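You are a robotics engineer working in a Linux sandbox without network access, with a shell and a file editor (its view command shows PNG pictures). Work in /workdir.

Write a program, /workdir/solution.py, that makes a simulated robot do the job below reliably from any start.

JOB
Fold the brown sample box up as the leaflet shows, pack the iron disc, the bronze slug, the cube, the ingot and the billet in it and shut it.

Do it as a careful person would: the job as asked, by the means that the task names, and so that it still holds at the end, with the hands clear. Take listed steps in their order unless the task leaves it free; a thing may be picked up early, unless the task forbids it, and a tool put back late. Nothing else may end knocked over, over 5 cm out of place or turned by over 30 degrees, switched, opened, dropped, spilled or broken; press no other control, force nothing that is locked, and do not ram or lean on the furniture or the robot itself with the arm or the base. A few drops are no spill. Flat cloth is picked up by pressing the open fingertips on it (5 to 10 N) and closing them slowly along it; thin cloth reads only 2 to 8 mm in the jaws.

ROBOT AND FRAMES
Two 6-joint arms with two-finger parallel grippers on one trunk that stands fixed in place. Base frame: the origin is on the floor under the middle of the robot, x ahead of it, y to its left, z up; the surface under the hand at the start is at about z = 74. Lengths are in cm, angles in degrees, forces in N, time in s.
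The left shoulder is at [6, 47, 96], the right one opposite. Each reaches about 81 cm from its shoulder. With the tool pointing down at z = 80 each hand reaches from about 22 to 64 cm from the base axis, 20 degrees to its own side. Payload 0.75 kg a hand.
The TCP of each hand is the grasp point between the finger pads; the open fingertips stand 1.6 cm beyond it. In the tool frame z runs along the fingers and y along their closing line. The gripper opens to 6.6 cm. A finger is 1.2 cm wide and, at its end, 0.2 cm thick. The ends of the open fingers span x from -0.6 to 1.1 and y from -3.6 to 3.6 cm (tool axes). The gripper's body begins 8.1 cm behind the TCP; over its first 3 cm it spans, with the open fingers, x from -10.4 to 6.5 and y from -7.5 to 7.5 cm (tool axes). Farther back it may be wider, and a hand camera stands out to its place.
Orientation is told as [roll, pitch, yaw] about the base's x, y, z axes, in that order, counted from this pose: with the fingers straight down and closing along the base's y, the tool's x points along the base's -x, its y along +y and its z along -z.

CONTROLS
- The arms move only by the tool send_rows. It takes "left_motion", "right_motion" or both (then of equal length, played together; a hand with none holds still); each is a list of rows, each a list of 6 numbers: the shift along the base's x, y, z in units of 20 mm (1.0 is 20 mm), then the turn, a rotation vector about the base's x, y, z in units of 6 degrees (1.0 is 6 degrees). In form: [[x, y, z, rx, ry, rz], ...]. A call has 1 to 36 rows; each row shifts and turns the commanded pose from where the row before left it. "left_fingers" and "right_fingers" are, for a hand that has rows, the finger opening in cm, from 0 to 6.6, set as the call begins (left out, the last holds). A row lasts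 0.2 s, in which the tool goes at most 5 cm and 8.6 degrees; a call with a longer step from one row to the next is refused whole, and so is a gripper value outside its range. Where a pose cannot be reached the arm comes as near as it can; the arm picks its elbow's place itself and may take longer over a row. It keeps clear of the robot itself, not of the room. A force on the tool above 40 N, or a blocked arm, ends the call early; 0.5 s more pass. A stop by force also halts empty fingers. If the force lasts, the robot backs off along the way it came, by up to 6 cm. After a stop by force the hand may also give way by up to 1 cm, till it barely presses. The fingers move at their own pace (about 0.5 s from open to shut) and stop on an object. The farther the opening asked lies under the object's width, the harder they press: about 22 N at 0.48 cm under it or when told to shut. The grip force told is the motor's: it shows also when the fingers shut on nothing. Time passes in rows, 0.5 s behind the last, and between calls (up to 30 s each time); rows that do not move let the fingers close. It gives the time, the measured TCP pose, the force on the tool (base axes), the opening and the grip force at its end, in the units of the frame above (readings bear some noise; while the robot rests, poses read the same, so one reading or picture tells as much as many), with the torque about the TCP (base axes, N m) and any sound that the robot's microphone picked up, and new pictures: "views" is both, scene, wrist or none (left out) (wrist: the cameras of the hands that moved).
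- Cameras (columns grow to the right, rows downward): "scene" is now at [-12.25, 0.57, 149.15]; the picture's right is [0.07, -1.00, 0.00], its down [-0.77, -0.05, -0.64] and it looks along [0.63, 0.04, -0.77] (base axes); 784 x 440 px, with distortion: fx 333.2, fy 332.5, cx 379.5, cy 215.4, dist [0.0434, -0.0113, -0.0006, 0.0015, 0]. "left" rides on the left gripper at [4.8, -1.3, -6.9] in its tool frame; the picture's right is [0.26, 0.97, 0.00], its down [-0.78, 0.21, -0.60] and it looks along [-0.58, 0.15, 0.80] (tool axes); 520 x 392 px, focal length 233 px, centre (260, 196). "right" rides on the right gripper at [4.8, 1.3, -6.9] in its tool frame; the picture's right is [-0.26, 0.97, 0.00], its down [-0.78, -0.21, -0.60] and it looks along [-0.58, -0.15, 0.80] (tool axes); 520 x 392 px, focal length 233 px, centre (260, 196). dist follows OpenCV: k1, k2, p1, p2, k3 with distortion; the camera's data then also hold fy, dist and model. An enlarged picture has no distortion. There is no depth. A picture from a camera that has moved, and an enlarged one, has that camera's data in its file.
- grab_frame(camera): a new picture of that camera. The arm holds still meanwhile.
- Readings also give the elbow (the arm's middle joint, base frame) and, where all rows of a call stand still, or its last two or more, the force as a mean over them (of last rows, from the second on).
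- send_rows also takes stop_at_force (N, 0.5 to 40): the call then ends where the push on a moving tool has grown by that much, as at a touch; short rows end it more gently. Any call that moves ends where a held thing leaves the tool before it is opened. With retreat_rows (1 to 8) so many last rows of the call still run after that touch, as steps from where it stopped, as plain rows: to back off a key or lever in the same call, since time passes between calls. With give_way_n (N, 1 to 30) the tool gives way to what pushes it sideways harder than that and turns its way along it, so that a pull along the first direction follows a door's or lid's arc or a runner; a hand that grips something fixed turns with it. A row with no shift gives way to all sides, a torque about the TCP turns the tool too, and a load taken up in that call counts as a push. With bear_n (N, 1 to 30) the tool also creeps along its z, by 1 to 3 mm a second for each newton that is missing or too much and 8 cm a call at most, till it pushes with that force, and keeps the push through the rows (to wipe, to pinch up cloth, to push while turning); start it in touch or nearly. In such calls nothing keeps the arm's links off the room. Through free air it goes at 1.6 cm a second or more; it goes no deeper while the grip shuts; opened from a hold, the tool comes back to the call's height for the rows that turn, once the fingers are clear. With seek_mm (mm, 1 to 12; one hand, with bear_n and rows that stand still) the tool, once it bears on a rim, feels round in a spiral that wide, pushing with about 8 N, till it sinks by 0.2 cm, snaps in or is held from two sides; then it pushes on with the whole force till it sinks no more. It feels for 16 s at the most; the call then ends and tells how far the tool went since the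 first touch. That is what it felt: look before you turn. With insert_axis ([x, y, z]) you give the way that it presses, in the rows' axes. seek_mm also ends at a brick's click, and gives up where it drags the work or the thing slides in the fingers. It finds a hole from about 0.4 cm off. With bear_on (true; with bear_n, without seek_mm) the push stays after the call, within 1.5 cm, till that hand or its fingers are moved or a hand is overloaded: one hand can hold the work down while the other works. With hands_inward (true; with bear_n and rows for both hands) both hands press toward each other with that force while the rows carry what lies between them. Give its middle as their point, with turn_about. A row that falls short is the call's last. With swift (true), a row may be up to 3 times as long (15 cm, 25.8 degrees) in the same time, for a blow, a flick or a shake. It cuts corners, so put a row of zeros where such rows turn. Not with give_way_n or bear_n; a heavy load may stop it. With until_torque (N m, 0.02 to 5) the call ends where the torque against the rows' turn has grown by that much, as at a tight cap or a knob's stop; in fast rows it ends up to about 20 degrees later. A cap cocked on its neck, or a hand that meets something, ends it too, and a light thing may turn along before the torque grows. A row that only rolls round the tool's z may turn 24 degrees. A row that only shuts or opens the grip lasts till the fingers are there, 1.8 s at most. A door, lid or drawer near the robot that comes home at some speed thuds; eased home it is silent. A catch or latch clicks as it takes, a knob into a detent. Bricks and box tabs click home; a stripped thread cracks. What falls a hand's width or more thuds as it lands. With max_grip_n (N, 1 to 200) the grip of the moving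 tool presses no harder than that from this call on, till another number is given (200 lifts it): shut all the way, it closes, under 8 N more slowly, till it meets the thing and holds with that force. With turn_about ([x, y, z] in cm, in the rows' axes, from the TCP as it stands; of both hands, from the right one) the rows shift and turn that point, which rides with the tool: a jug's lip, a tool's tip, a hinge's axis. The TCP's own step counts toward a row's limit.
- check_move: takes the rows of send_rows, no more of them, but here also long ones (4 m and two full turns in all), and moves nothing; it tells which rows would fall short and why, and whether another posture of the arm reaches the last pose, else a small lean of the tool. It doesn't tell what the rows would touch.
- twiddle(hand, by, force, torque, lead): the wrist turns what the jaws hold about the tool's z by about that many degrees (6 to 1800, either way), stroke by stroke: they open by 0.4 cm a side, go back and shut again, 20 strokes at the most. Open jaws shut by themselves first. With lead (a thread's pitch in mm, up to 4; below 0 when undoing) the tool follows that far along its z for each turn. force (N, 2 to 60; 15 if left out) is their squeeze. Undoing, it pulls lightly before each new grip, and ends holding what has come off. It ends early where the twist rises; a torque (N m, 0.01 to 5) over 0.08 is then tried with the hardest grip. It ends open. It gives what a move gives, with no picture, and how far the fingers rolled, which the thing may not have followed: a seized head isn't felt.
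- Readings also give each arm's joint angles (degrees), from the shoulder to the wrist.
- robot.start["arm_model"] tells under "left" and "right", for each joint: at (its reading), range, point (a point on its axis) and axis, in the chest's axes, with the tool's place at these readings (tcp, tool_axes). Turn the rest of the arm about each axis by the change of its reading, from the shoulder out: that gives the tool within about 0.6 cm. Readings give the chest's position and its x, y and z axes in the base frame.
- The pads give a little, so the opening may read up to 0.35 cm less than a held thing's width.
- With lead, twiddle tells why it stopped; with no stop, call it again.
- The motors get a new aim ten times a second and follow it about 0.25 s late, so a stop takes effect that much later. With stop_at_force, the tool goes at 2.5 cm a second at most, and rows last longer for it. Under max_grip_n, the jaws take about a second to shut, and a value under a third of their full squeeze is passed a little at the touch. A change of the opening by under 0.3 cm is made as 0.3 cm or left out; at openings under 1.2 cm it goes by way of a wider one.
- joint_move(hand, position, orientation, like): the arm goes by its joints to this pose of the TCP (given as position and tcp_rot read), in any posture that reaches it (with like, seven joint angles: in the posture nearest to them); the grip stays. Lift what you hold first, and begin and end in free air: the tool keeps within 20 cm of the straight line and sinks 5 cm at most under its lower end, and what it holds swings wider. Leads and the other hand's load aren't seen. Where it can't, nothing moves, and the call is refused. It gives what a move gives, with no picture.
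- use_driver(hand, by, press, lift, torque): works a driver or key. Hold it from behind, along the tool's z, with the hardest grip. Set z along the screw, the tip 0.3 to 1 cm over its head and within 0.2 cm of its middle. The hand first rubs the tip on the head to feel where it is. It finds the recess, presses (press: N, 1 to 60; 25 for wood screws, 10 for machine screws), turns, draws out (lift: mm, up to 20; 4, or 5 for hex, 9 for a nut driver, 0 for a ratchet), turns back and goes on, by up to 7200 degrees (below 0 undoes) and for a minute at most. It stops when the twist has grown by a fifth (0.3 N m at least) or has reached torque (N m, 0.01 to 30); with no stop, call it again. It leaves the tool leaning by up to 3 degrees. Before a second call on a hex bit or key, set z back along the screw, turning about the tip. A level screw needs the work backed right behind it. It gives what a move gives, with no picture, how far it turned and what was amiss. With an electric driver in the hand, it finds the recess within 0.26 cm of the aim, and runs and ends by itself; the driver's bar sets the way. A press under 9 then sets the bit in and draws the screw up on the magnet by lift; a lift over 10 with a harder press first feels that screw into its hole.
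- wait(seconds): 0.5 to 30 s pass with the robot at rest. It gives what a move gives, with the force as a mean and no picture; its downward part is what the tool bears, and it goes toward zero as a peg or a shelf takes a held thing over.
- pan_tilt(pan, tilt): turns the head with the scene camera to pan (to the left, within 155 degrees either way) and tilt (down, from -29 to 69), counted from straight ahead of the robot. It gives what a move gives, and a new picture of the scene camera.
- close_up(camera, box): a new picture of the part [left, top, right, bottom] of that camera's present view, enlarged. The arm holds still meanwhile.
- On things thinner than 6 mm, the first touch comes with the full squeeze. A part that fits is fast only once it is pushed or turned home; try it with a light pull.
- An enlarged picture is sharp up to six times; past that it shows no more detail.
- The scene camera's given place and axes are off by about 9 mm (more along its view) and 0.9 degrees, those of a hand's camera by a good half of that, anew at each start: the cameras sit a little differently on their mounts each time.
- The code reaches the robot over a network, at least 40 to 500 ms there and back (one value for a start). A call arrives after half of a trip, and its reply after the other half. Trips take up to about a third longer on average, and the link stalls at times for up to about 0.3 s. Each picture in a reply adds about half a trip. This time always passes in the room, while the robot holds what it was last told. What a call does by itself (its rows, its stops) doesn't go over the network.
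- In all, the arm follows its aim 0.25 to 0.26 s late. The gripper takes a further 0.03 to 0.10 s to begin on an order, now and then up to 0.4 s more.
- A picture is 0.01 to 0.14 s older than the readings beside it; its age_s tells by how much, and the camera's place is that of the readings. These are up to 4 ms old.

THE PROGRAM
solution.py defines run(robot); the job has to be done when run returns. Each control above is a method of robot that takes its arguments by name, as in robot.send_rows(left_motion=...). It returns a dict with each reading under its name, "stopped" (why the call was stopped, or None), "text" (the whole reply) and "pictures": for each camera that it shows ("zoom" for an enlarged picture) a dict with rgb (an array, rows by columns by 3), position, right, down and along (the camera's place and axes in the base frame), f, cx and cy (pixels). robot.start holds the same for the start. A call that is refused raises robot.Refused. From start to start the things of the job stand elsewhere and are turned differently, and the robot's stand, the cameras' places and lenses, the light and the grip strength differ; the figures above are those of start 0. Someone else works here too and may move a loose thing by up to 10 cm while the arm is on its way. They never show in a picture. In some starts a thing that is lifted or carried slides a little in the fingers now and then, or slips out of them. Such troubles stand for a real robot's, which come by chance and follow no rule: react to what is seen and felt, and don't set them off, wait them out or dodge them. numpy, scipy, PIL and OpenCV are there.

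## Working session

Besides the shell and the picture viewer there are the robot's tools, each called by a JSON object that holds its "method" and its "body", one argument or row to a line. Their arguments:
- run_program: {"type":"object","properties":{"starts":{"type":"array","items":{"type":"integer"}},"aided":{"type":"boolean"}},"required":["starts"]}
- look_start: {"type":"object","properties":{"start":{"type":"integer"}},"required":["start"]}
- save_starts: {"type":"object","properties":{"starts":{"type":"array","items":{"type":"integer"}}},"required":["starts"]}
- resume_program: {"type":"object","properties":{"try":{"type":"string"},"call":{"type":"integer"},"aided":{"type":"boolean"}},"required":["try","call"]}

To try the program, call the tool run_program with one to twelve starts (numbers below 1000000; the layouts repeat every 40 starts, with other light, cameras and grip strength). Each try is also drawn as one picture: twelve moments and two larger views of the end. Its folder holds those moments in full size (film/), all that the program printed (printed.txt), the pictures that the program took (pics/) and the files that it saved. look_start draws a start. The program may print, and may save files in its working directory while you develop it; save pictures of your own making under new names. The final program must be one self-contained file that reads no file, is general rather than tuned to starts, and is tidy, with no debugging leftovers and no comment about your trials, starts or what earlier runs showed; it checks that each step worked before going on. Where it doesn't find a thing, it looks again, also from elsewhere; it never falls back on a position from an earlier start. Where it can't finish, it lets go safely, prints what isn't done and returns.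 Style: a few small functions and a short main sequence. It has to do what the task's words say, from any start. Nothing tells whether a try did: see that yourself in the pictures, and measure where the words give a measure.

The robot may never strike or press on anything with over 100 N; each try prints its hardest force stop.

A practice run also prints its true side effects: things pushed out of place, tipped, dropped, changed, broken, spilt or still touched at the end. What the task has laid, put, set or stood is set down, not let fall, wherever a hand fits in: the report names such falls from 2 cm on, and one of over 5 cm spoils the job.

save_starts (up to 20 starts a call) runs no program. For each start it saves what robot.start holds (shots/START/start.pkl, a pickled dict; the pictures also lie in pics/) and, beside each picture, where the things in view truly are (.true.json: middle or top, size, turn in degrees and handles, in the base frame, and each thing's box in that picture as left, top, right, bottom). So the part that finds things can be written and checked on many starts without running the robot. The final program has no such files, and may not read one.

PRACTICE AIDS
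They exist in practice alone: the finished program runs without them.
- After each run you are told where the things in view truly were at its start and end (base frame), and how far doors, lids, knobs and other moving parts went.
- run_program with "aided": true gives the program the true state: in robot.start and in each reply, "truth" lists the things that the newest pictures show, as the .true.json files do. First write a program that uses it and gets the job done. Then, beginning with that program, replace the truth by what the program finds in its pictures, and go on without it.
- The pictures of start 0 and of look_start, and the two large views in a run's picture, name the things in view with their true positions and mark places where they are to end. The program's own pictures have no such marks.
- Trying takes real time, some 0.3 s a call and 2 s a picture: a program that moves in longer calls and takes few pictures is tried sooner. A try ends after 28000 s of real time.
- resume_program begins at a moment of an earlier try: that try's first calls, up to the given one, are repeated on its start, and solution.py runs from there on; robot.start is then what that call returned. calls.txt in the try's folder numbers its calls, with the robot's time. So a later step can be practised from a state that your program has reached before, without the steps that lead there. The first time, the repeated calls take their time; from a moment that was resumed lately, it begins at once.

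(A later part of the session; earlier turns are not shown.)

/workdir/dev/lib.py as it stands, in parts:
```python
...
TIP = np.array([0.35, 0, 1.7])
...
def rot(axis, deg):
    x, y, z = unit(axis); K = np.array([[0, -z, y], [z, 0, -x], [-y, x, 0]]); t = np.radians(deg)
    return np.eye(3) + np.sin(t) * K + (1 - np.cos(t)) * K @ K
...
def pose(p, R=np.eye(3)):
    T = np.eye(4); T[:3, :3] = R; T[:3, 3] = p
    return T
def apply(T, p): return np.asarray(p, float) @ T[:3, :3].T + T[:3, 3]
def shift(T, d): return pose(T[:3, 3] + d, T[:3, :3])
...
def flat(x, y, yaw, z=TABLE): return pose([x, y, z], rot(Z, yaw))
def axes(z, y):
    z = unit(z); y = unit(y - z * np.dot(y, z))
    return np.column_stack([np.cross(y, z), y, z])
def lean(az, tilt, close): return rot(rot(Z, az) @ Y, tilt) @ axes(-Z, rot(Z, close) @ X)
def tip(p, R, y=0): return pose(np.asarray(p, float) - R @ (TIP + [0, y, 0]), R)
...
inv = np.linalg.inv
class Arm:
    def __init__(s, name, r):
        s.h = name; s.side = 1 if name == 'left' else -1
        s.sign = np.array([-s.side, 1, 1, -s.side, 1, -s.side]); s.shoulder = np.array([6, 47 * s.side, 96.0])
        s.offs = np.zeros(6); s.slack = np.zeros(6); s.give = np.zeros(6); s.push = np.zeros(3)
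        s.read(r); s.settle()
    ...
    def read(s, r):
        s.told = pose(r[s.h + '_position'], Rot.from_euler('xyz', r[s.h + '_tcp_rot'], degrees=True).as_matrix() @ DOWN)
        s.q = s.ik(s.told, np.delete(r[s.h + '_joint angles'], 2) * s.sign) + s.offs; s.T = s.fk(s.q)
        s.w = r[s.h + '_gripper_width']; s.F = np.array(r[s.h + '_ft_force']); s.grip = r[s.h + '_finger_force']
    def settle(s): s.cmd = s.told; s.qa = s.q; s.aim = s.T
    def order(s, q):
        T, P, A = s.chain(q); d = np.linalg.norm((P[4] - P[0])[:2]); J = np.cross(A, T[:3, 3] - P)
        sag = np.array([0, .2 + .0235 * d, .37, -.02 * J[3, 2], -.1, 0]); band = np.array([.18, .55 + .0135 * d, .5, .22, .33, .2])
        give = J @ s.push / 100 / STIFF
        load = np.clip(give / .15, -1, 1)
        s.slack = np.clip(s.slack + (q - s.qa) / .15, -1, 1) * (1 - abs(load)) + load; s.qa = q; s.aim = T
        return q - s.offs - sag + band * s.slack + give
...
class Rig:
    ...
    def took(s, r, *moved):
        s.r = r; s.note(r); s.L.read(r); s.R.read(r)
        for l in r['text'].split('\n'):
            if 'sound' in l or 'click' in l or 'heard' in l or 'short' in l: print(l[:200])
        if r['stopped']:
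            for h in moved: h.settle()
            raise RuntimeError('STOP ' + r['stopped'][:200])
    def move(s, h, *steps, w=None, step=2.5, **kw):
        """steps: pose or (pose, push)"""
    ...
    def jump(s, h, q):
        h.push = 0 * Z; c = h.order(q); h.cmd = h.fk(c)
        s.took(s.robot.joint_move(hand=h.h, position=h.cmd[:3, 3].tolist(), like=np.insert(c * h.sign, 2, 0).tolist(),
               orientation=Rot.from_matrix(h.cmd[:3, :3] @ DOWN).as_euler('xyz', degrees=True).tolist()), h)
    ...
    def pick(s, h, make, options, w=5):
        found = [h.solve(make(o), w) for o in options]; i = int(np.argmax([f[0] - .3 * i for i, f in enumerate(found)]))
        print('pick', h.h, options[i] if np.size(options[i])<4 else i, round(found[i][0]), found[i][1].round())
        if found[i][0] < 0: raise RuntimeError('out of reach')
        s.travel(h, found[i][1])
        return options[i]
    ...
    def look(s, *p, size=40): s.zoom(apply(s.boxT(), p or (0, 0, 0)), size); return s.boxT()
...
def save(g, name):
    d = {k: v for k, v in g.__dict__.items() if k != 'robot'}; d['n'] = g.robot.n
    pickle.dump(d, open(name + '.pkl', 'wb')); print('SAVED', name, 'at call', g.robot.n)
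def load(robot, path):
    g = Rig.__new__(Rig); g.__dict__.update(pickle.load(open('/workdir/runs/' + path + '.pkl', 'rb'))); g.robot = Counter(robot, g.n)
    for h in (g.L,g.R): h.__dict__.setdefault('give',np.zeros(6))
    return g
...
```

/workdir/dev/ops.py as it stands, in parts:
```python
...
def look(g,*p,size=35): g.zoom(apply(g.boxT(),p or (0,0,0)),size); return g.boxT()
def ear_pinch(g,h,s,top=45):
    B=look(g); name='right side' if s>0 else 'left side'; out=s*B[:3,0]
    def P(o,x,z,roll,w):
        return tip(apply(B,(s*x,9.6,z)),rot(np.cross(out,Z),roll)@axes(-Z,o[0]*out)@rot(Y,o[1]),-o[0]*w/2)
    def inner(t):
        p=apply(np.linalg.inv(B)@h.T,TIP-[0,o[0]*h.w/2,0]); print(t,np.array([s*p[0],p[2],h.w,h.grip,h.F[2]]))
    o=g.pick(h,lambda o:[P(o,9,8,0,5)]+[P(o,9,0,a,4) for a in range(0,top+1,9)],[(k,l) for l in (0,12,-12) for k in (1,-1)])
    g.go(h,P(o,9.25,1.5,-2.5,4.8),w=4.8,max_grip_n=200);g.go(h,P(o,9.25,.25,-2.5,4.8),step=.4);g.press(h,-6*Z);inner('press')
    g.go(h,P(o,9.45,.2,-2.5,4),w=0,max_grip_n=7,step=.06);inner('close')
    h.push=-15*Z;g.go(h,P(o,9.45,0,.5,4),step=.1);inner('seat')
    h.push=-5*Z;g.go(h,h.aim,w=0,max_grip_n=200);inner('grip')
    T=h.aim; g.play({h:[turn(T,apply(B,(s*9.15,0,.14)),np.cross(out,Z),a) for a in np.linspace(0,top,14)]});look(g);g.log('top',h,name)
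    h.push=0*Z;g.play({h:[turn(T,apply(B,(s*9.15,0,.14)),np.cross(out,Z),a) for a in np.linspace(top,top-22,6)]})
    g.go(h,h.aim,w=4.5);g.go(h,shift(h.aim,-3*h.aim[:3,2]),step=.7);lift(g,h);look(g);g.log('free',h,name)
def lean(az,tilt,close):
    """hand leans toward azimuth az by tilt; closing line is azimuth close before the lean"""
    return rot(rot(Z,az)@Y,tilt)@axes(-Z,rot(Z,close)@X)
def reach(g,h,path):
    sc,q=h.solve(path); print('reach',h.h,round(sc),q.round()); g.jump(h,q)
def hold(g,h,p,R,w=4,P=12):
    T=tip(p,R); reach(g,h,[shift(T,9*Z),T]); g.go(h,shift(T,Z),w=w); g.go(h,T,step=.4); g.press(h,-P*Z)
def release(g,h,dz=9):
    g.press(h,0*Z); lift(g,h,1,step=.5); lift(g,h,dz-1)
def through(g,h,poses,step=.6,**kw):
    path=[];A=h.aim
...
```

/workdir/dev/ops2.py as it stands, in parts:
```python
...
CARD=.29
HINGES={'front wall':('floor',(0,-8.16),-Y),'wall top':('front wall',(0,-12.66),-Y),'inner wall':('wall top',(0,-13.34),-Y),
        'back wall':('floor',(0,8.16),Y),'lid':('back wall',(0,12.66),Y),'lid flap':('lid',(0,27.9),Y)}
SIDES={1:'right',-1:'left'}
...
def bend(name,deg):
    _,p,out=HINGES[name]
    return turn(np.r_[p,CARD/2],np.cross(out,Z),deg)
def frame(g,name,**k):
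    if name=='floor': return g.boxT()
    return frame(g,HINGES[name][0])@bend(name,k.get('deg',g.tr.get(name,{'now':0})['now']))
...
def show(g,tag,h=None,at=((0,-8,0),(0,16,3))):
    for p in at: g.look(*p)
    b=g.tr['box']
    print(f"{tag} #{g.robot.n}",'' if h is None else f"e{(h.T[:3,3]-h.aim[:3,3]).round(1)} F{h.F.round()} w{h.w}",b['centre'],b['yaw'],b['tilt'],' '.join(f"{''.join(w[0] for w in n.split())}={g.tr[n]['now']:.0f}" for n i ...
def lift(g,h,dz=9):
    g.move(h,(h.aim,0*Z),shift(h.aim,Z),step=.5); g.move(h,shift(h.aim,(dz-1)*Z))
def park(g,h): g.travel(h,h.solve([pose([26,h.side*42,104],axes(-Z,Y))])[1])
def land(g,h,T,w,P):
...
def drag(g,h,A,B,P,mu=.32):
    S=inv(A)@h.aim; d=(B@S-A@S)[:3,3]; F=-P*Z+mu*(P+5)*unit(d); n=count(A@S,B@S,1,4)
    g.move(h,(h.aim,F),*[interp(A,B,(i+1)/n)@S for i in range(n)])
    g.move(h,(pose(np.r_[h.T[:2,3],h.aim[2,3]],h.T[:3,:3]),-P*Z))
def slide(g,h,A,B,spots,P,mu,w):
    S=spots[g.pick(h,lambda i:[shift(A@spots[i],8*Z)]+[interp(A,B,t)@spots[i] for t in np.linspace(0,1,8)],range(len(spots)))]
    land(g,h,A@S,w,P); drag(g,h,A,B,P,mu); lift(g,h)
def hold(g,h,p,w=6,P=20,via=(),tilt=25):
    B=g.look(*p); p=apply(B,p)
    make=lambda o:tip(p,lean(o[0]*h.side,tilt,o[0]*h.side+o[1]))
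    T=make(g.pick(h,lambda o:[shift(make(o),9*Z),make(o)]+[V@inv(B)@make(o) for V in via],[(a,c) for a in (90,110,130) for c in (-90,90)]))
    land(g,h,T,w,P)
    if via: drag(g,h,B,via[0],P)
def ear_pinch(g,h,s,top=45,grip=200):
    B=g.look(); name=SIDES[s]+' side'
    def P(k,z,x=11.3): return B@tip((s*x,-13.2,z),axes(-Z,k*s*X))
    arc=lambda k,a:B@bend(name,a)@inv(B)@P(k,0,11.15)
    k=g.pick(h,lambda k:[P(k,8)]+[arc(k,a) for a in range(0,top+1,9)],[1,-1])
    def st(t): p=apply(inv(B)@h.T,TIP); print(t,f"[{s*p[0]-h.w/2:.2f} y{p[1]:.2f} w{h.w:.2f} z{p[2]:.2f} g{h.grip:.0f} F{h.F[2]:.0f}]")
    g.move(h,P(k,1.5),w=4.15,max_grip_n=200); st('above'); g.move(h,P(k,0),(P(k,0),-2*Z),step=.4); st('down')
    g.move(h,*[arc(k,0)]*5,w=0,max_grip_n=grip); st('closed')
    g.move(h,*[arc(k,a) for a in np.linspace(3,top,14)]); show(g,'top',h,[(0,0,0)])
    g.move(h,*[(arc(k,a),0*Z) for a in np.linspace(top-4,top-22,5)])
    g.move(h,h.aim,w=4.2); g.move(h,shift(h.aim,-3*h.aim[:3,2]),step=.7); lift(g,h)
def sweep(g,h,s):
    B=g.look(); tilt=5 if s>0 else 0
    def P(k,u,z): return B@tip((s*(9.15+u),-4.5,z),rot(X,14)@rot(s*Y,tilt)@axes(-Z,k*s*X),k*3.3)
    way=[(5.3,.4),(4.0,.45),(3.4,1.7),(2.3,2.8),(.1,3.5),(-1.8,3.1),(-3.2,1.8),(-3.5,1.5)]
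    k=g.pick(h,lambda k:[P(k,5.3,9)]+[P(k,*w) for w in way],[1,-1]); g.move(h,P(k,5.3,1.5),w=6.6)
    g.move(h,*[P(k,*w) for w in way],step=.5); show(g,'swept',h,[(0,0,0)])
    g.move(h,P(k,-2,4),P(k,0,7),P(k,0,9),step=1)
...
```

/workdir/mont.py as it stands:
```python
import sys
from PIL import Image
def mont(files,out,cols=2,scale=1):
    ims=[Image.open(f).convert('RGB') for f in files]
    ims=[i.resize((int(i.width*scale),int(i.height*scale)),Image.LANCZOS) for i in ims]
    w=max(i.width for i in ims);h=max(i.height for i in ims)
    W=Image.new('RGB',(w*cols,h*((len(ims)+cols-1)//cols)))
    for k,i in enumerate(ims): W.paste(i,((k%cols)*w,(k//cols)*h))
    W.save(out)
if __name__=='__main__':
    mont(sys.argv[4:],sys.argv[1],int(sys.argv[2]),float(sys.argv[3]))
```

{"method": "resume_program", "body": {
  "try": "035_start0",
  "call": 27,
  "aided": true
}}

```text
start 0: the program ran to its end; ended at 140 s after 73 calls; force stops 0; side effects: samples tray was pushed out of place; picture: runs/050_start0/film.png
truly, at the start (base frame, cm): brown sample box middle [40.3, -19.9, 74.1], turned -179.0 degrees; iron disc middle [47.8, 10.4, 75.9], turned -101.0 degrees; brown sample box inside top [40.3, -20.1, 74.3], turned -179.0 degrees; bronze slug middle [43.4, 18.3, 75.9], turned -94.0 degrees; cube middle [39.4, 10.2, 76.0], turned -87.0 degrees; ingot middle [35.0, 18.1, 75.9], turned -80.0 degrees; billet middle [31.0, 10.0, 75.9], turned -73.0 degrees; round robin board middle [39.2, 14.2, 74.5], turned -89.0 degrees; brown sample box inner wall middle [40.1, -4.4, 74.1], turned to 0.0 degrees (shut 90.0, open 0.0); brown sample box right side middle [28.9, -20.1, 74.1], turned to 0.0 degrees (shut 90.0, open 0.0); brown sample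 box right front ear middle [28.7, -9.4, 74.1], turned to -0.0 degrees (shut 90.0, open 0.0); brown sample box wall top middle [40.1, -6.9, 74.1], turned to -0.0 degrees (shut 90.0, open 0.0); brown sample box front wall middle [40.1, -9.5, 74.1], turned to -0.0 degrees (shut 90.0, open 0.0); brown sample box right back ear middle [29.0, -30.5, 74.1], turned to 0.0 degrees (shut 90.0, open 0.0); brown sample box back wall middle [40.4, -30.4, 74.1], turned to -0.0 degrees (shut 90.0, open 0.0); brown sample box left side middle [51.7, -19.8, 74.1], turned to 0.0 degrees (shut 90.0, open 0.0)
truly, at the end (base frame, cm): brown sample box middle [55.1, -15.3, 74.2], turned 169.0 degrees; iron disc middle [49.9, 23.7, 75.9], turned -97.0 degrees; bronze slug middle [45.0, 31.3, 75.9], turned -90.0 degrees; cube middle [41.6, 22.9, 76.0], turned -82.0 degrees; ingot middle [36.5, 31.4, 75.9], turned -76.0 degrees; billet middle [33.2, 22.1, 75.9], turned -68.0 degrees; brown sample box right front ear middle [45.9, -2.7, 74.2], turned to 0.4 degrees (shut 90.0, open 0.0); brown sample box right side middle [43.9, -13.2, 74.2], turned to -0.0 degrees (shut 90.0, open 0.0); brown sample box front wall middle [57.0, -5.1, 74.2], turned to 0.0 degrees (shut 90.0, open 0.0); brown sample box wall top middle [57.5, -2.5, 74.2], turned to -0.0 degrees (shut 90.0, open 0.0); brown sample box inner wall middle [58.0, 0.0, 74.2], turned to 0.0 degrees (shut 90.0, open 0.0); brown sample box right back ear middle [42.0, -23.4, 74.2], turned to 0.0 degrees (shut 90.0, open 0.0); brown sample box back wall middle [53.2, -25.6, 74.2], turned to -0.0 degrees (shut 90.0, open 0.0); brown sample box left front ear middle [68.3, -6.9, 74.2], turned to 0.0 degrees (shut 90.0, open 0.0);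 brown sample box left side middle [66.3, -17.4, 74.2], turned to 0.0 degrees (shut 90.0, open 0.0); round robin board middle [41.1, 26.9, 74.5], turned -85.0 degrees
truly, parts that move: brown sample box inner wall turns from 90 (shut) to 0 (open) degrees: 0 at the start, 0 to 0.1 on the way, 0 at the end; brown sample box right side turns from 90 (shut) to 0 (open) degrees: 0 at the start, 0 to 0.1 on the way, -0 at the end; brown sample box right front ear turns from 90 (shut) to 0 (open) degrees: -0 at the start, -0.1 to 0.4 on the way, 0.4 at the end; brown sample box wall top turns from 90 (shut) to 0 (open) degrees: -0 at the start, -0 to 0.4 on the way, -0 at the end; brown sample box front wall turns from 90 (shut) to 0 (open) degrees: -0 at the start, -0 to -0 on the way, 0 at the end; brown sample box right back ear turns from 90 (shut) to 0 (open) degrees: 0 at the start, 0 to 0 on the way, 0 at the end; brown sample box back wall turns from 90 (shut) to 0 (open) degrees: -0 at the start, -0 to -0 on the way, -0 at the end; brown sample box left side turns from 90 (shut) to 0 (open) degrees: 0 at the start, 0 to 0 on the way, 0 at the end
pick right 2 20 [ 44.  15. 115.   0.  50.  45.]
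SAVED p at call 35
pick right -1 6 [ 59.  33.  85.   0.  62. 144.]
-13.2 0 12 [9.07 y-13.32 w4.22 z1.21 F0] [8.84 y-13.66 w4.14 z0.35 F17] [9.55 y-13.62 w2.96 z0.11 F14] slip
-13.2 0 200 [9.32 y-13.22 w4.14 z0.90 F2] [9.25 y-13.32 w4.14 z0.70 F2] [11.51 y-13.16 w0.00 z0.47 F1] -0.0 [11.06 y-13.14 w0.00 z0.83 F1]
-13.2 10 12 [9.32 y-13.36 w4.14 z1.01 F1] [9.45 y-13.28 w4.14 z0.59 F1] [11.88 y-13.66 w0.00 z0.37 F6] -0.0 [11.11 y-13.36 w0.00 z0.82 F1]
-13.2 -10 12 [9.15 y-13.29 w4.18 z0.96 F-1] [9.30 y-13.13 w4.18 z0.57 F2] [11.59 y-12.88 w0.00 z0.36 F7] -0.0 [11.04 y-12.77 w0.00 z0.78 F1]
-13.35 0 12 [9.51 y-13.18 w4.10 z0.77 F-1] [9.43 y-13.36 w4.10 z0.49 F2] [11.84 y-13.54 w0.00 z0.36 F6] -0.0 [11.04 y-13.24 w0.00 z0.68 F2]
right hand out of reach, approached as far as the arm can: row 10 (row 10: joint 2 at its end (1 is at the shoulder); short by 0.7 cm and 4.0 degrees)
-13.2 10 200 [9.12 y-13.28 w4.10 z0.96 F-3] [9.33 y-13.10 w4.10 z0.45 F3] [11.35 y-13.42 w0.00 z0.35 F6] -0.0 [13.78 y-10.65 w0.00 z1.55 F1]
```

```bash
cd /workdir; python3 - <<'EOF'
s=open('dev/lib.py').read()
s=s.replace("""            for h in moved: h.settle()
            raise RuntimeError('STOP ' + r['stopped'][:200])""","""            for h in moved: h.settle(); h.lost = True
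            raise RuntimeError('STOP ' + r['stopped'][:200])""")
s=s.replace("h.push = 0 * Z; c = h.order(q)","h.lost = False; h.push = 0 * Z; c = h.order(q)")
s=s.replace("h.__dict__.setdefault('give',np.zeros(6))","h.__dict__.setdefault('lost',False)")
s=s.replace("s.give = np.zeros(6); s.push","s.lost = False; s.push")
open('dev/lib.py','w').write(s)
s=open('dev/ops2.py').read()
s=s.replace("g.move(h,shift(h.aim,(dz-1)*Z))","g.move(h,shift(h.aim,(dz-1)*Z))\n    if h.lost: g.jump(h,h.qa)")
open('dev/ops2.py','w').write(s)
EOF
cat > solution.py <<'EOF'
import sys; sys.path.insert(0,'/workdir/dev')
from ops2 import *
def trial(g,h,s,k,w,roll,top,first=False):
    B=g.look(); name=SIDES[s]+' side'
    def P(x,z,roll): return B@tip((s*x,9.7,z),rot(-s*Y,roll)@axes(-Z,k*s*X),k*w/2)
    if first: g.pick(h,lambda k:[P(14,8,0),P(14,0,-8),B@bend(name,45)@inv(B)@P(12,0,0)],[k])
    out=[]
    def st(): p=apply(inv(B)@h.T,TIP+[0,k*h.w/2,0]); out.append(f"[{s*p[0]:.2f} w{h.w:.2f} z{p[2]:.2f} F{h.F[2]:.0f}]")
    g.move(h,P(14.1,2.5,-8),w=6,max_grip_n=200); g.move(h,P(14.1,1.5,-8),w=w); g.move(h,P(14.1,-.2,-8),step=.4); st()
    g.move(h,P(12.4,-.2,-8),step=.3); st()
    x=s*apply(inv(B)@h.T,TIP+[0,k*h.w/2,0])[0]
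    g.move(h,(P(x-.3,-.1,roll),-8*Z),step=.3); st()
    T=P(x,-.1,0.5)
    g.move(h,*[h.aim]*4,w=0,max_grip_n=12); st()
    g.move(h,(T,-5*Z),T); st(); B=g.look(); T=pose(np.r_[h.T[:2,3],h.aim[2,3]],h.aim[:3,:3])
    arc=lambda a:B@bend(name,a)@inv(B)@T
    try:
        g.move(h,*[arc(a) for a in np.linspace(3,top,6)]); g.look(); out.append(str(g.tr[name]['now']))
        g.move(h,*[arc(a) for a in np.linspace(top,2,4)])
    except RuntimeError as e: out.append('slip')
    print(w,roll,' '.join(out),g.tr['box']['yaw'])
    g.move(h,(h.aim,0*Z),w=4.5); lift(g,h,3)
def run(robot):
    g=load(robot,'035_start0/placed'); R=g.R; L=g.L
    trial(g,R,-1,-1,4.05,1,15,True)
    trial(g,R,1,1,4.05,1,15,True)
    trial(g,R,-1,-1,4.15,1,15,True)
    trial(g,R,1,1,4.15,1,15,True)
    trial(g,R,-1,-1,3.95,1,15,True)
    trial(g,R,1,1,4.25,2,15,True)
EOF
sed -i 's/    trial(g,R,-1,-1,4.05,1,15,True)/    slide(g,R,g.look(),flat(43,-15,180),[tip([x,10.4,.29],axes(-Z,k*Y)) for k in (1,-1) for x in (8,-8)],12,.32,6.2); save(g,"p")\n&/' solution.py
```

```text
(no output)
```

{"method": "resume_program", "body": {
  "try": "035_start0",
  "call": 27,
  "aided": true
}}

```text
start 0: the program crashed; ended at 79 s after 25 calls; force stops 0; side effects: samples tray was pushed out of place; picture: runs/051_start0/film.png
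truly, at the start (base frame, cm): brown sample box middle [40.3, -19.9, 74.1], turned -179.0 degrees; iron disc middle [47.8, 10.4, 75.9], turned -101.0 degrees; brown sample box inside top [40.3, -20.1, 74.3], turned -179.0 degrees; bronze slug middle [43.4, 18.3, 75.9], turned -94.0 degrees; cube middle [39.4, 10.2, 76.0], turned -87.0 degrees; ingot middle [35.0, 18.1, 75.9], turned -80.0 degrees; billet middle [31.0, 10.0, 75.9], turned -73.0 degrees; round robin board middle [39.2, 14.2, 74.5], turned -89.0 degrees; brown sample box inner wall middle [40.1, -4.4, 74.1], turned to 0.0 degrees (shut 90.0, open 0.0); brown sample box right side middle [28.9, -20.1, 74.1], turned to 0.0 degrees (shut 90.0, open 0.0); brown sample box right front ear middle [28.7, -9.4, 74.1], turned to -0.0 degrees (shut 90.0, open 0.0); brown sample box wall top middle [40.1, -6.9, 74.1], turned to -0.0 degrees (shut 90.0, open 0.0); brown sample box front wall middle [40.1, -9.5, 74.1], turned to -0.0 degrees (shut 90.0, open 0.0); brown sample box right back ear middle [29.0, -30.5, 74.1], turned to 0.0 degrees (shut 90.0, open 0.0); brown sample box back wall middle [40.4, -30.4, 74.1], turned to -0.0 degrees (shut 90.0, open 0.0); brown sample box left side middle [51.7, -19.8, 74.1], turned to 0.0 degrees (shut 90.0, open 0.0)
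truly, at the end (base frame, cm): brown sample box middle [41.3, -14.5, 74.2], turned 179.0 degrees; iron disc middle [49.9, 23.7, 75.9], turned -97.0 degrees; brown sample box inside top [41.3, -14.6, 74.3], turned 179.0 degrees; bronze slug middle [45.0, 31.3, 75.9], turned -90.0 degrees; cube middle [41.6, 22.9, 76.0], turned -82.0 degrees; ingot middle [36.5, 31.4, 75.9], turned -76.0 degrees; billet middle [33.2, 22.1, 75.9], turned -68.0 degrees; brown sample box left back ear middle [52.5, -25.1, 74.2], turned to 0.3 degrees (shut 90.0, open 0.0); brown sample box left side middle [52.8, -14.7, 74.2], turned to 0.7 degrees (shut 90.0, open 0.0); brown sample box left lid wing middle [51.3, -35.3, 74.2], turned to 0.0 degrees (shut 90.0, open 0.0); brown sample box back wall middle [41.1, -24.9, 74.1], turned to 0.0 degrees (shut 90.0, open 0.0); brown sample box lid middle [40.9, -34.8, 74.1], turned to 0.0 degrees (shut 90.0, open 0.0); brown sample box left front ear middle [53.0, -4.0, 74.2], turned to 0.0 degrees (shut 90.0, open 0.0); sample box leaflet middle [75.5, -30.9, 87.3], turned -101.0 degrees; brown sample box front wall middle [41.6, -4.1, 74.2], turned to -0.0 degrees (shut 90.0, open 0.0); brown sample box right back ear middle [29.7, -24.6, 74.2], turned to 0.0 degrees (shut 90.0, open 0.0)
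truly, parts that move: brown sample box inner wall turns from 90 (shut) to 0 (open) degrees: 0 at the start, 0 to 0 on the way, 0 at the end; brown sample box right side turns from 90 (shut) to 0 (open) degrees: 0 at the start, 0 to 0 on the way, 0 at the end; brown sample box right front ear turns from 90 (shut) to 0 (open) degrees: -0 at the start, -0 to -0 on the way, -0 at the end; brown sample box wall top turns from 90 (shut) to 0 (open) degrees: -0 at the start, -0 to -0 on the way, -0 at the end; brown sample box front wall turns from 90 (shut) to 0 (open) degrees: -0 at the start, -0 to -0 on the way, -0 at the end; brown sample box right back ear turns from 90 (shut) to 0 (open) degrees: 0 at the start, 0 to 0 on the way, 0 at the end; brown sample box back wall turns from 90 (shut) to 0 (open) degrees: -0 at the start, -0 to -0 on the way, 0 at the end; brown sample box left side turns from 90 (shut) to 0 (open) degrees: 0 at the start, 0 to 13.6 on the way, 0.7 at the end
pick right 1 20 [  31.   34.   83.    0.   63. -148.]
SAVED p at call 35
pick right -1 3 [ 25.  45.  64.   0.  72. -64.]
4.05 1 [14.24 w4.03 z0.03 F8] [12.65 w4.10 z0.04 F-2] [12.63 w4.03 z0.05 F15] [12.46 w3.88 z0.08 F16] [12.36 w3.88 z0.00 F8] 13.6 179.0
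pick right 1 -13 [ 45.  10. 123.   0.  46. -44.]
Traceback (most recent call last):
  File "solution.py", line 27, in run
    trial(g,R,1,1,4.05,1,15,True)
    ~~~~~^^^^^^^^^^^^^^^^^^^^^^^^
  File "solution.py", line 6, in trial
    if first: g.pick(h,lambda k:[P(14,8,0),P(14,0,-8),B@bend(name,45)@inv(B)@P(12,0,0)],[k])
              ~~~~~~^^^^^^^^^^^^^^^^^^^^^^^^^^^^^^^^^^^^^^^^^^^^^^^^^^^^^^^^^^^^^^^^^^^^^^^^
  File "/workdir/dev/lib.py", line 138, in pick
    if found[i][0] < 0: raise RuntimeError('out of reach')
                        ^^^^^^^^^^^^^^^^^^^^^^^^^^^^^^^^^^
RuntimeError: out of reach
```

```bash
cd /workdir; python3 - <<'EOF'
s=open('solution.py').read()
s=s[:s.index('def run')]+'''def run(robot):
    g=load(robot,'051_start0/p'); R=g.R; L=g.L
    for i,w in enumerate((4.15,3.95,4.3,4.45,4.05)): trial(g,R,-1,-1,w,1,15,i==0)
    lift(g,R)
    slide(g,R,g.look(),flat(45,-15,180),[tip([x,10.4,.29],axes(-Z,k*Y)) for k in (1,-1) for x in (8,-8)],12,.32,6.2)
    for i,w in enumerate((4.15,3.95,4.3,4.05)): trial(g,R,1,1,w,1,15,i==0)
'''
open('solution.py','w').write(s)
EOF
```

```text
(no output)
```

{"method": "resume_program", "body": {
  "try": "051_start0",
  "call": 35,
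  "aided": true
}}

```text
start 0: the program ran to its end; ended at 265 s after 147 calls; force stops 0; side effects: samples tray was pushed out of place; sample box back is still touched; sample box right back ear is still touched; picture: runs/052_start0/film.png
truly, at the start (base frame, cm): brown sample box middle [40.3, -19.9, 74.1], turned -179.0 degrees; iron disc middle [47.8, 10.4, 75.9], turned -101.0 degrees; brown sample box inside top [40.3, -20.1, 74.3], turned -179.0 degrees; bronze slug middle [43.4, 18.3, 75.9], turned -94.0 degrees; cube middle [39.4, 10.2, 76.0], turned -87.0 degrees; ingot middle [35.0, 18.1, 75.9], turned -80.0 degrees; billet middle [31.0, 10.0, 75.9], turned -73.0 degrees; round robin board middle [39.2, 14.2, 74.5], turned -89.0 degrees; brown sample box inner wall middle [40.1, -4.4, 74.1], turned to 0.0 degrees (shut 90.0, open 0.0); brown sample box right side middle [28.9, -20.1, 74.1], turned to 0.0 degrees (shut 90.0, open 0.0); brown sample box right front ear middle [28.7, -9.4, 74.1], turned to -0.0 degrees (shut 90.0, open 0.0); brown sample box wall top middle [40.1, -6.9, 74.1], turned to -0.0 degrees (shut 90.0, open 0.0); brown sample box front wall middle [40.1, -9.5, 74.1], turned to -0.0 degrees (shut 90.0, open 0.0); brown sample box right back ear middle [29.0, -30.5, 74.1], turned to 0.0 degrees (shut 90.0, open 0.0); brown sample box back wall middle [40.4, -30.4, 74.1], turned to -0.0 degrees (shut 90.0, open 0.0); brown sample box left side middle [51.7, -19.8, 74.1], turned to 0.0 degrees (shut 90.0, open 0.0)
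truly, at the end (base frame, cm): brown sample box middle [45.4, -15.3, 75.5], turned -180.0 degrees; iron disc middle [49.9, 23.7, 75.9], turned -97.0 degrees; brown sample box inside top [45.5, -15.5, 75.7], turned -180.0 degrees; bronze slug middle [45.0, 31.3, 75.9], turned -90.0 degrees; cube middle [41.6, 22.9, 76.0], turned -82.0 degrees; ingot middle [36.5, 31.4, 75.9], turned -76.0 degrees; billet middle [33.2, 22.1, 75.9], turned -68.0 degrees; brown sample box right back ear middle [34.1, -25.7, 76.7], turned to 0.2 degrees (shut 90.0, open 0.0); brown sample box back wall middle [45.5, -25.7, 75.6], turned to 0.3 degrees (shut 90.0, open 0.0); brown sample box right side middle [34.1, -15.3, 76.7], turned to -2.2 degrees (shut 90.0, open 0.0); brown sample box right lid wing middle [35.1, -35.9, 76.8], turned to 0.3 degrees (shut 90.0, open 0.0); brown sample box lid middle [45.5, -35.6, 75.7], turned to -0.3 degrees (shut 90.0, open 0.0); brown sample box right front ear middle [34.1, -4.6, 76.6], turned to 0.0 degrees (shut 90.0, open 0.0); brown sample box left back ear middle [56.8, -25.6, 74.5], turned to 0.3 degrees (shut 90.0, open 0.0); brown sample box front wall middle [45.4, -4.9, 75.5], turned to -0.0 degrees (shut 90.0, open 0.0); brown sample box lid flap middle [45.5, -45.1, 75.8], turned to 0.0 degrees (shut 90.0, open 0.0)
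truly, parts that move: brown sample box inner wall turns from 90 (shut) to 0 (open) degrees: 0 at the start, 0 to 0 on the way, 0 at the end; brown sample box right side turns from 90 (shut) to 0 (open) degrees: 0 at the start, -2.2 to 12.8 on the way, -2.2 at the end; brown sample box right front ear turns from 90 (shut) to 0 (open) degrees: -0 at the start, -0 to -0 on the way, 0 at the end; brown sample box wall top turns from 90 (shut) to 0 (open) degrees: -0 at the start, -0 to -0 on the way, -0 at the end; brown sample box front wall turns from 90 (shut) to 0 (open) degrees: -0 at the start, -0 to -0 on the way, -0 at the end; brown sample box right back ear turns from 90 (shut) to 0 (open) degrees: 0 at the start, -1.5 to 1.4 on the way, 0.2 at the end; brown sample box back wall turns from 90 (shut) to 0 (open) degrees: -0 at the start, -0 to 1.7 on the way, 0.3 at the end; brown sample box left side turns from 90 (shut) to 0 (open) degrees: 0 at the start, 0 to 13.1 on the way, 0.3 at the end
pick right -1 2 [ 25.  45.  64.   0.  72. -64.]
4.15 1 [14.09 w4.14 z0.01 F6] [12.65 w4.22 z0.04 F-1] [12.61 w4.14 z0.33 F18] [11.10 w1.86 z0.25 F17] [10.20 w0.00 z0.25 F15] -0.0 179.0
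3.95 1 [14.18 w3.91 z-0.01 F7] [12.65 w4.03 z0.01 F-0] [12.57 w3.95 z0.06 F16] [12.50 w3.88 z0.07 F16] [12.34 w3.88 z0.00 F9] 13.1 178.0
4.3 1 [14.37 w4.26 z0.01 F6] [12.63 w4.29 z0.03 F-1] [12.71 w4.26 z0.36 F18] [9.93 w0.00 z0.25 F20] [9.93 w0.00 z0.25 F14] 0.1 178.0
4.45 1 [14.32 w4.41 z-0.01 F6] [12.63 w4.45 z0.02 F0] [12.65 w4.41 z0.35 F20] [9.76 w0.00 z0.26 F22] [9.75 w0.00 z0.27 F16] 0.0 176.0
4.05 1 [14.04 w3.95 z0.02 F7] [12.56 w4.03 z0.02 F-0] [12.46 w3.95 z0.02 F16] [12.39 w3.88 z0.04 F16] [12.29 w3.88 z0.03 F9] 12.9 175.0
pick right 1 20 [  31.   25.   98.    0.   56. -144.]
pick right 1 2 [ 40.  13. 120.   0.  48. -50.]
4.15 1 [14.25 w4.22 z0.01 F13] [12.68 w4.29 z0.03 F10] [12.62 w4.14 z0.28 F18] [11.52 w2.47 z0.27 F20] [11.50 w2.39 z0.27 F22] 0.0 -180.0
3.95 1 [14.17 w3.95 z0.00 F11] [12.69 w4.07 z0.00 F9] [12.73 w3.95 z0.03 F13] [12.65 w3.88 z0.04 F15] [12.64 w3.88 z-0.01 F20] 12.8 -180.0
4.3 1 [14.26 w4.29 z0.03 F13] [12.74 w4.41 z0.01 F12] [12.73 w4.26 z0.32 F20] [9.86 w0.00 z0.24 F14] [9.85 w0.00 z0.23 F17] 0.0 -179.0
4.05 1 [12.10 w0.00 z0.12 F4] [10.36 w0.00 z0.14 F2] [8.79 w0.00 z0.07 F20] [8.64 w0.00 z0.04 F18] [8.58 w0.00 z0.03 F23] 0.0 -179.0
```

```bash
cd /workdir
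python3 - <<'EOF'
s=open('dev/ops2.py').read()
a=s.index('def ear_pinch'); b=s.index('def sweep')
s=s[:a]+'''def ear_pinch(g,h,s,top=45):
    B=g.look(); name=SIDES[s]+' side'; w=3.97
    def P(k,x,z,roll): return B@tip((s*x,9.7,z),rot(-s*Y,roll)@axes(-Z,k*s*X),k*w/2)
    k=g.pick(h,lambda k:[P(k,14.1,8,-8),P(k,14.1,0,-8),P(k,12.5,0,0),shift(B@bend(name,top)@inv(B)@P(k,13.4,0,0),-s*B[:3,0])],[s,-s])
    at=lambda:apply(inv(B)@h.T,TIP+[0,k*h.w/2,0])*[s,1,1]
    g.move(h,P(k,14.1,2.5,-8),w=5,max_grip_n=12); g.move(h,P(k,14.1,1.5,-8),w=w); g.move(h,P(k,14.1,-.2,-8),P(k,12.4,-.2,-8),step=.35)
    x,_,z=at(); g.move(h,(P(k,x-.3,-.1,1),-8*Z),step=.3); print('seat',h.w,round(at()[2]-z,2))
    g.move(h,*[h.aim]*3,(P(k,x,-.1,.5),-5*Z),w=3); print('grip',h.w,h.grip)
    D=pose(B[:3,0]*s*(at()[0]-13.38))@B; T=pose(np.r_[h.T[:2,3],h.aim[2,3]],h.aim[:3,:3]); arc=lambda a:D@bend(name,a)@inv(D)@T
    g.move(h,*[arc(a) for a in np.linspace(3,top,14)]); show(g,'top',h,[(0,0,0)])
    g.move(h,*[(arc(a),0*Z) for a in np.linspace(top-4,top-22,5)])
    g.move(h,h.aim,w=4.6,max_grip_n=200); g.move(h,shift(h.aim,-3*h.aim[:3,2]),step=.7); lift(g,h,5)
def place(g,x,y): slide(g,g.R,g.look(),flat(x,y,180),[tip([x,10.4,.29],axes(-Z,k*Y)) for k in (1,-1) for x in (7,-7)],12,.32,6.2)
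def fold_ear(g,h,s,end,top=150):
    name=SIDES[s]+(' front ear' if end<0 else ' back ear'); g.look(0,8*end,0); S=frame(g,HINGES[name][0])
    def P(o,a,r=4.2,u=2.6):
        p=apply(S@bend(name,a),(s*(9.15+u),end*(7.82+r),-.5))
        return tip(p,lean(o[0]*h.side,o[1],o[2]))
    angs=np.r_[-12:top+1:9]
    o=g.pick(h,lambda o:[shift(P(o,-12),6*Z)]+[P(o,a) for a in angs],[(120,t,c) for t in (10,18,26) for c in (90,-90)],w=0)
    g.move(h,P(o,-12),w=0,step=1.5)
    for part in np.array_split(angs,4): g.move(h,*[P(o,a) for a in part]); show(g,f'ear{part[-1]}',h,[(0,8*end,0)])
    g.move(h,P(o,top-25),shift(P(o,top-25),7*Z),step=1.5)
'''+s[b:]
open('dev/ops2.py','w').write(s)
EOF
cat > solution.py <<'EOF'
import sys; sys.path.insert(0,'/workdir/dev')
from ops2 import *
def run(robot):
    g=load(robot,'035_start0/placed'); R=g.R; L=g.L
    ear_pinch(g,R,-1); show(g,'free')
    place(g,44.7,-12); ear_pinch(g,R,1); show(g,'free')
    hold(g,R,(0,4,CARD),via=[flat(44,-5,180),flat(36.5,-5,180)]); show(g,'hold',R); save(g,'h')
    sweep(g,L,1); show(g,'free')
    drag(g,R,g.look(),flat(36,-5,180),20); sweep(g,L,-1); show(g,'free'); save(g,'sides')
    fold_ear(g,L,-1,-1); show(g,'free')
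    drag(g,R,g.look(),flat(40,-5,180),20)
    fold_ear(g,L,1,-1); show(g,'free'); save(g,'ears')
EOF
```

```text
(no output)
```

{"method": "resume_program", "body": {
  "try": "035_start0",
  "call": 27,
  "aided": true
}}

```text
start 0: the program crashed; ended at 60 s after 8 calls; force stops 0; side effects: samples tray was pushed out of place; sample box left back ear is still touched; sample box back is still touched; picture: runs/053_start0/film.png
truly, at the start (base frame, cm): brown sample box middle [40.3, -19.9, 74.1], turned -179.0 degrees; iron disc middle [47.8, 10.4, 75.9], turned -101.0 degrees; brown sample box inside top [40.3, -20.1, 74.3], turned -179.0 degrees; bronze slug middle [43.4, 18.3, 75.9], turned -94.0 degrees; cube middle [39.4, 10.2, 76.0], turned -87.0 degrees; ingot middle [35.0, 18.1, 75.9], turned -80.0 degrees; billet middle [31.0, 10.0, 75.9], turned -73.0 degrees; round robin board middle [39.2, 14.2, 74.5], turned -89.0 degrees; brown sample box inner wall middle [40.1, -4.4, 74.1], turned to 0.0 degrees (shut 90.0, open 0.0); brown sample box right side middle [28.9, -20.1, 74.1], turned to 0.0 degrees (shut 90.0, open 0.0); brown sample box right front ear middle [28.7, -9.4, 74.1], turned to -0.0 degrees (shut 90.0, open 0.0); brown sample box wall top middle [40.1, -6.9, 74.1], turned to -0.0 degrees (shut 90.0, open 0.0); brown sample box front wall middle [40.1, -9.5, 74.1], turned to -0.0 degrees (shut 90.0, open 0.0); brown sample box right back ear middle [29.0, -30.5, 74.1], turned to 0.0 degrees (shut 90.0, open 0.0); brown sample box back wall middle [40.4, -30.4, 74.1], turned to -0.0 degrees (shut 90.0, open 0.0); brown sample box left side middle [51.7, -19.8, 74.1], turned to 0.0 degrees (shut 90.0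, open 0.0)
truly, at the end (base frame, cm): brown sample box middle [38.9, -11.3, 74.2], turned 179.0 degrees; iron disc middle [49.9, 23.7, 75.9], turned -97.0 degrees; brown sample box inside top [38.9, -11.4, 74.3], turned 179.0 degrees; bronze slug middle [45.0, 31.3, 75.9], turned -90.0 degrees; cube middle [41.6, 22.9, 76.0], turned -82.0 degrees; ingot middle [36.5, 31.4, 75.9], turned -76.0 degrees; billet middle [33.2, 22.1, 75.9], turned -68.0 degrees; brown sample box left back ear middle [50.0, -21.9, 74.4], turned to -0.4 degrees (shut 90.0, open 0.0); brown sample box left side middle [50.3, -11.5, 74.4], turned to 5.4 degrees (shut 90.0, open 0.0); brown sample box back wall middle [38.7, -21.7, 74.2], turned to -0.9 degrees (shut 90.0, open 0.0); brown sample box left lid wing middle [48.8, -32.1, 74.2], turned to 0.0 degrees (shut 90.0, open 0.0); brown sample box lid middle [38.4, -31.6, 74.2], turned to 0.7 degrees (shut 90.0, open 0.0); brown sample box left front ear middle [50.6, -0.9, 74.4], turned to 0.0 degrees (shut 90.0, open 0.0); brown sample box right back ear middle [27.3, -21.3, 74.2], turned to 0.0 degrees (shut 90.0, open 0.0); brown sample box front wall middle [39.2, -0.8, 74.2], turned to 0.2 degrees (shut 90.0, open 0.0); brown sample box lid flap middle [38.2, -41.0, 74.2], turned to 0.0 degrees (shut 90.0, open 0.0)
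truly, parts that move: brown sample box inner wall turns from 90 (shut) to 0 (open) degrees: 0 at the start, 0 to 0 on the way, 0 at the end; brown sample box right side turns from 90 (shut) to 0 (open) degrees: 0 at the start, 0 to 0 on the way, 0 at the end; brown sample box right front ear turns from 90 (shut) to 0 (open) degrees: -0 at the start, -0 to -0 on the way, -0 at the end; brown sample box wall top turns from 90 (shut) to 0 (open) degrees: -0 at the start, -0 to -0 on the way, -0 at the end; brown sample box front wall turns from 90 (shut) to 0 (open) degrees: -0 at the start, -0 to 0.2 on the way, 0.2 at the end; brown sample box right back ear turns from 90 (shut) to 0 (open) degrees: 0 at the start, 0 to 0 on the way, 0 at the end; brown sample box back wall turns from 90 (shut) to 0 (open) degrees: -0 at the start, -0.9 to -0 on the way, -0.9 at the end; brown sample box left side turns from 90 (shut) to 0 (open) degrees: 0 at the start, 0 to 5.4 on the way, 5.4 at the end
pick right -1 9 [ 28.  49.  56.   4.  82. -62.]
seat 3.95 0.04
grip 3.88 10.9
Traceback (most recent call last):
  File "solution.py", line 5, in run
    ear_pinch(g,R,-1); show(g,'free')
    ~~~~~~~~~^^^^^^^^
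  File "/workdir/dev/ops2.py", line 47, in ear_pinch
    g.move(h,*[arc(a) for a in np.linspace(3,top,14)]); show(g,'top',h,[(0,0,0)])
    ~~~~~~^^^^^^^^^^^^^^^^^^^^^^^^^^^^^^^^^^^^^^^^^^^^
  File "/workdir/dev/lib.py", line 121, in move
    for i in range(0, len(rows), 36): s.took(s.robot.send_rows(**{h.h + '_motion': rows[i:i + 36]}, **kw), h)
                                      ~~~~~~^^^^^^^^^^^^^^^^^^^^^^^^^^^^^^^^^^^^^^^^^^^^^^^^^^^^^^^^^^^^^^^^^
  File "/workdir/dev/lib.py", line 112, in took
    raise RuntimeError('STOP ' + r['stopped'][:200])
RuntimeError: STOP stopped in row 8 (right hand): the held thing left the tool; the commanded pose is now the measured one
```

```bash
cd /workdir; sed -i 's/w=5,max_grip_n=12); g.move(h,P(k,14.1,1.5,-8),w=w)/w=5); g.move(h,P(k,14.1,1.5,-8),w=w)/; s/(P(k,x,-.1,.5),-5\*Z),w=3); print/(P(k,x,-.1,.5),-5*Z),w=0); print/; s/w=4.6,max_grip_n=200/w=4.6/' dev/ops2.py; grep -n "max_grip" dev/ops2.py
```

```text
(no output)
```

{"method": "resume_program", "body": {
  "try": "035_start0",
  "call": 27,
  "aided": true
}}

```text
start 0: the program ran to its end; ended at 174 s after 98 calls; force stops 0; side effects: samples tray was pushed out of place; sample box is still touched; picture: runs/054_start0/film.png
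truly, at the start (base frame, cm): brown sample box middle [40.3, -19.9, 74.1], turned -179.0 degrees; iron disc middle [47.8, 10.4, 75.9], turned -101.0 degrees; brown sample box inside top [40.3, -20.1, 74.3], turned -179.0 degrees; bronze slug middle [43.4, 18.3, 75.9], turned -94.0 degrees; cube middle [39.4, 10.2, 76.0], turned -87.0 degrees; ingot middle [35.0, 18.1, 75.9], turned -80.0 degrees; billet middle [31.0, 10.0, 75.9], turned -73.0 degrees; round robin board middle [39.2, 14.2, 74.5], turned -89.0 degrees; brown sample box inner wall middle [40.1, -4.4, 74.1], turned to 0.0 degrees (shut 90.0, open 0.0); brown sample box right side middle [28.9, -20.1, 74.1], turned to 0.0 degrees (shut 90.0, open 0.0); brown sample box right front ear middle [28.7, -9.4, 74.1], turned to -0.0 degrees (shut 90.0, open 0.0); brown sample box wall top middle [40.1, -6.9, 74.1], turned to -0.0 degrees (shut 90.0, open 0.0); brown sample box front wall middle [40.1, -9.5, 74.1], turned to -0.0 degrees (shut 90.0, open 0.0); brown sample box right back ear middle [29.0, -30.5, 74.1], turned to 0.0 degrees (shut 90.0, open 0.0); brown sample box back wall middle [40.4, -30.4, 74.1], turned to -0.0 degrees (shut 90.0, open 0.0); brown sample box left side middle [51.7, -19.8, 74.1], turned to 0.0 degrees (shut 90.0, open 0.0)
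truly, at the end (base frame, cm): brown sample box middle [39.9, -5.1, 74.1], turned 179.0 degrees; iron disc middle [49.9, 23.7, 75.9], turned -97.0 degrees; brown sample box inside top [39.9, -5.3, 74.3], turned 179.0 degrees; bronze slug middle [45.0, 31.3, 75.9], turned -90.0 degrees; cube middle [41.6, 22.9, 76.0], turned -82.0 degrees; ingot middle [36.5, 31.4, 75.9], turned -76.0 degrees; billet middle [33.2, 22.1, 75.9], turned -68.0 degrees; brown sample box back wall middle [39.7, -15.6, 74.2], turned to 0.1 degrees (shut 90.0, open 0.0); brown sample box right front ear middle [32.6, 3.5, 77.3], turned to 76.7 degrees (shut 90.0, open 0.0); brown sample box right side middle [29.9, -5.0, 76.3], turned to 67.9 degrees (shut 90.0, open 0.0); brown sample box right back ear middle [29.6, -15.3, 76.2], turned to -3.3 degrees (shut 90.0, open 0.0); brown sample box left side middle [50.1, -5.3, 76.2], turned to 62.5 degrees (shut 90.0, open 0.0); brown sample box front wall middle [40.0, 5.3, 74.2], turned to 0.3 degrees (shut 90.0, open 0.0); brown sample box wall top middle [40.1, 7.9, 74.2], turned to -0.0 degrees (shut 90.0, open 0.0); brown sample box lid middle [39.5, -25.5, 74.2], turned to -0.1 degrees (shut 90.0, open 0.0); brown sample box left front ear middle [47.8, 3.4, 77.4], turned to 72.3 degrees (shut 90.0, open 0.0)
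truly, parts that move: brown sample box inner wall turns from 90 (shut) to 0 (open) degrees: 0 at the start, 0 to 0 on the way, -0 at the end; brown sample box right side turns from 90 (shut) to 0 (open) degrees: 0 at the start, -0.3 to 141.7 on the way, 67.9 at the end; brown sample box right front ear turns from 90 (shut) to 0 (open) degrees: -0 at the start, -13.6 to 148.2 on the way, 76.7 at the end; brown sample box wall top turns from 90 (shut) to 0 (open) degrees: -0 at the start, -0 to -0 on the way, -0 at the end; brown sample box front wall turns from 90 (shut) to 0 (open) degrees: -0 at the start, -0 to 0.3 on the way, 0.3 at the end; brown sample box right back ear turns from 90 (shut) to 0 (open) degrees: 0 at the start, -13.5 to 0.1 on the way, -3.3 at the end; brown sample box back wall turns from 90 (shut) to 0 (open) degrees: -0 at the start, -0.7 to 0.1 on the way, 0.1 at the end; brown sample box left side turns from 90 (shut) to 0 (open) degrees: 0 at the start, -0.1 to 134.9 on the way, 62.5 at the end
pick right -1 9 [ 28.  49.  56.   4.  82. -62.]
seat 3.95 0.04
grip 3.84 22.5
top #36 e[0.  0.1 0. ] F[3. 0. 7.] w3.84 [38.8, -11.2, 74.2] 179.0 0 ls=43 lbe=-3
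free #43  [38.0, -11.6, 74.2] 180.0 0 ls=19
pick right 1 20 [  33.   30.   90.    0.   60. -147.]
pick right 1 2 [ 49.  12. 120.  -9.  42. -35.]
seat 3.95 0.02
grip 3.84 22.4
top #60 e[-0.  -0.1 -0. ] F[-6. -4. 10.] w3.84 [44.4, -12.0, 74.2] -179.0 0 rs=43 rbe=-3 ls=19
free #67  [45.2, -11.9, 74.2] -180.0 0 rs=19 ls=19
pick right (90, -90) 19 [ 30.  29.  93.  29.  48. -79.]
hold #75 e[-0.   0.   0.2] F[ 3.  0. 26.] w6.04 [43.8, -5.2, 74.1] -179.0 0 rs=19 ls=18
SAVED h at call 75
pick left 1 4 [ -60.   35.   81.   -3.   49. -150.]
swept #80 e[-1.  -0.5  0.5] F[-15.  12.  11.] w6.61 [43.8, -5.3, 74.1] -179.0 0 rs=142 rfe=-14 rbe=-14 ls=18
free #83  [43.8, -5.3, 74.1] -179.0 0 rs=73 rfe=-3 rbe=-3 ls=18
pick left -1 0 [ -45.   62.   30.  -10.   78. -134.]
swept #91 e[1.1 0.2 1. ] F[ 7. -2.  3.] w6.61 [36.7, -5.0, 74.1] -179.0 0 rs=72 rfe=-3 rbe=-3 ls=135
free #94  [36.6, -5.0, 74.1] -179.0 0 rs=72 rfe=-3 rbe=-3 ls=70
SAVED sides at call 94
pick left (120, 26, 90) 10 [-40.  37.  82. -14.  37. -31.]
ear24 #99 e[0.3 0.2 0.3] F[ 6. -1.  0.] w0.0 [36.6, -5.0, 74.1] -179.0 0 rs=72 rfe=-3 rbe=-3 ls=86 lfe=18
ear69 #101 e[ 0.1  0.2 -0.2] F[-1.  2. -3.] w0.0 [36.6, -5.0, 74.1] -179.0 0 rs=72 rfe=-3 rbe=-3 ls=84 lfe=61
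ear114 #103 e[-0.1  0.2 -0.1] F[-4.  5.  2.] w0.0 [36.6, -5.0, 74.1] -179.0 0 rs=72 rfe=-3 rbe=-3 ls=73 lfe=107
ear150 #105 e[-0.2  0.  -0.1] F[-4.  5.  2.] w0.0 [36.6, -5.0, 74.1] -179.0 0 rs=72 rfe=-3 rbe=-3 ls=63 lfe=142
free #108  [36.6, -5.0, 74.1] -179.0 0 rs=72 rfe=-3 rbe=-3 ls=62 lfe=72
pick left (120, 10, 90) 1 [-60.  25. 100.   0.  45. -60.]
ear24 #116 e[-0.2 -0.1 -0.1] F[-3.  4.  2.] w0.0 [39.9, -5.1, 74.1] 179.0 0 rs=86 rfe=21 rbe=-3 ls=62 lfe=72
ear69 #118 e[-0.1  0.1 -0.1] F[-4.  5.  0.] w0.0 [39.9, -5.1, 74.1] 179.0 0 rs=85 rfe=62 rbe=-3 ls=62 lfe=72
ear114 #120 e[-0.   0.1 -0. ] F[-4.  6.  2.] w0.0 [39.9, -5.1, 74.1] 179.0 0 rs=84 rfe=113 rbe=-3 ls=62 lfe=72
ear150 #122 e[ 0.   0.1 -0. ] F[-3.  6.  1.] w0.0 [39.9, -5.1, 74.1] 179.0 0 rs=73 rfe=148 rbe=-3 ls=62 lfe=72
free #125  [39.9, -5.1, 74.1] 179.0 0 rs=68 rfe=77 rbe=-3 ls=62 lfe=72
SAVED ears at call 125
```

```bash
cd /workdir; ls runs/054_start0/pics | tail -4; python3 mont.py pics/m.png 2 0.8 $(ls runs/054_start0/pics/*zoom.png | tail -2)
```

```text
151_zoom.json
151_zoom.png
152_zoom.json
152_zoom.png
```

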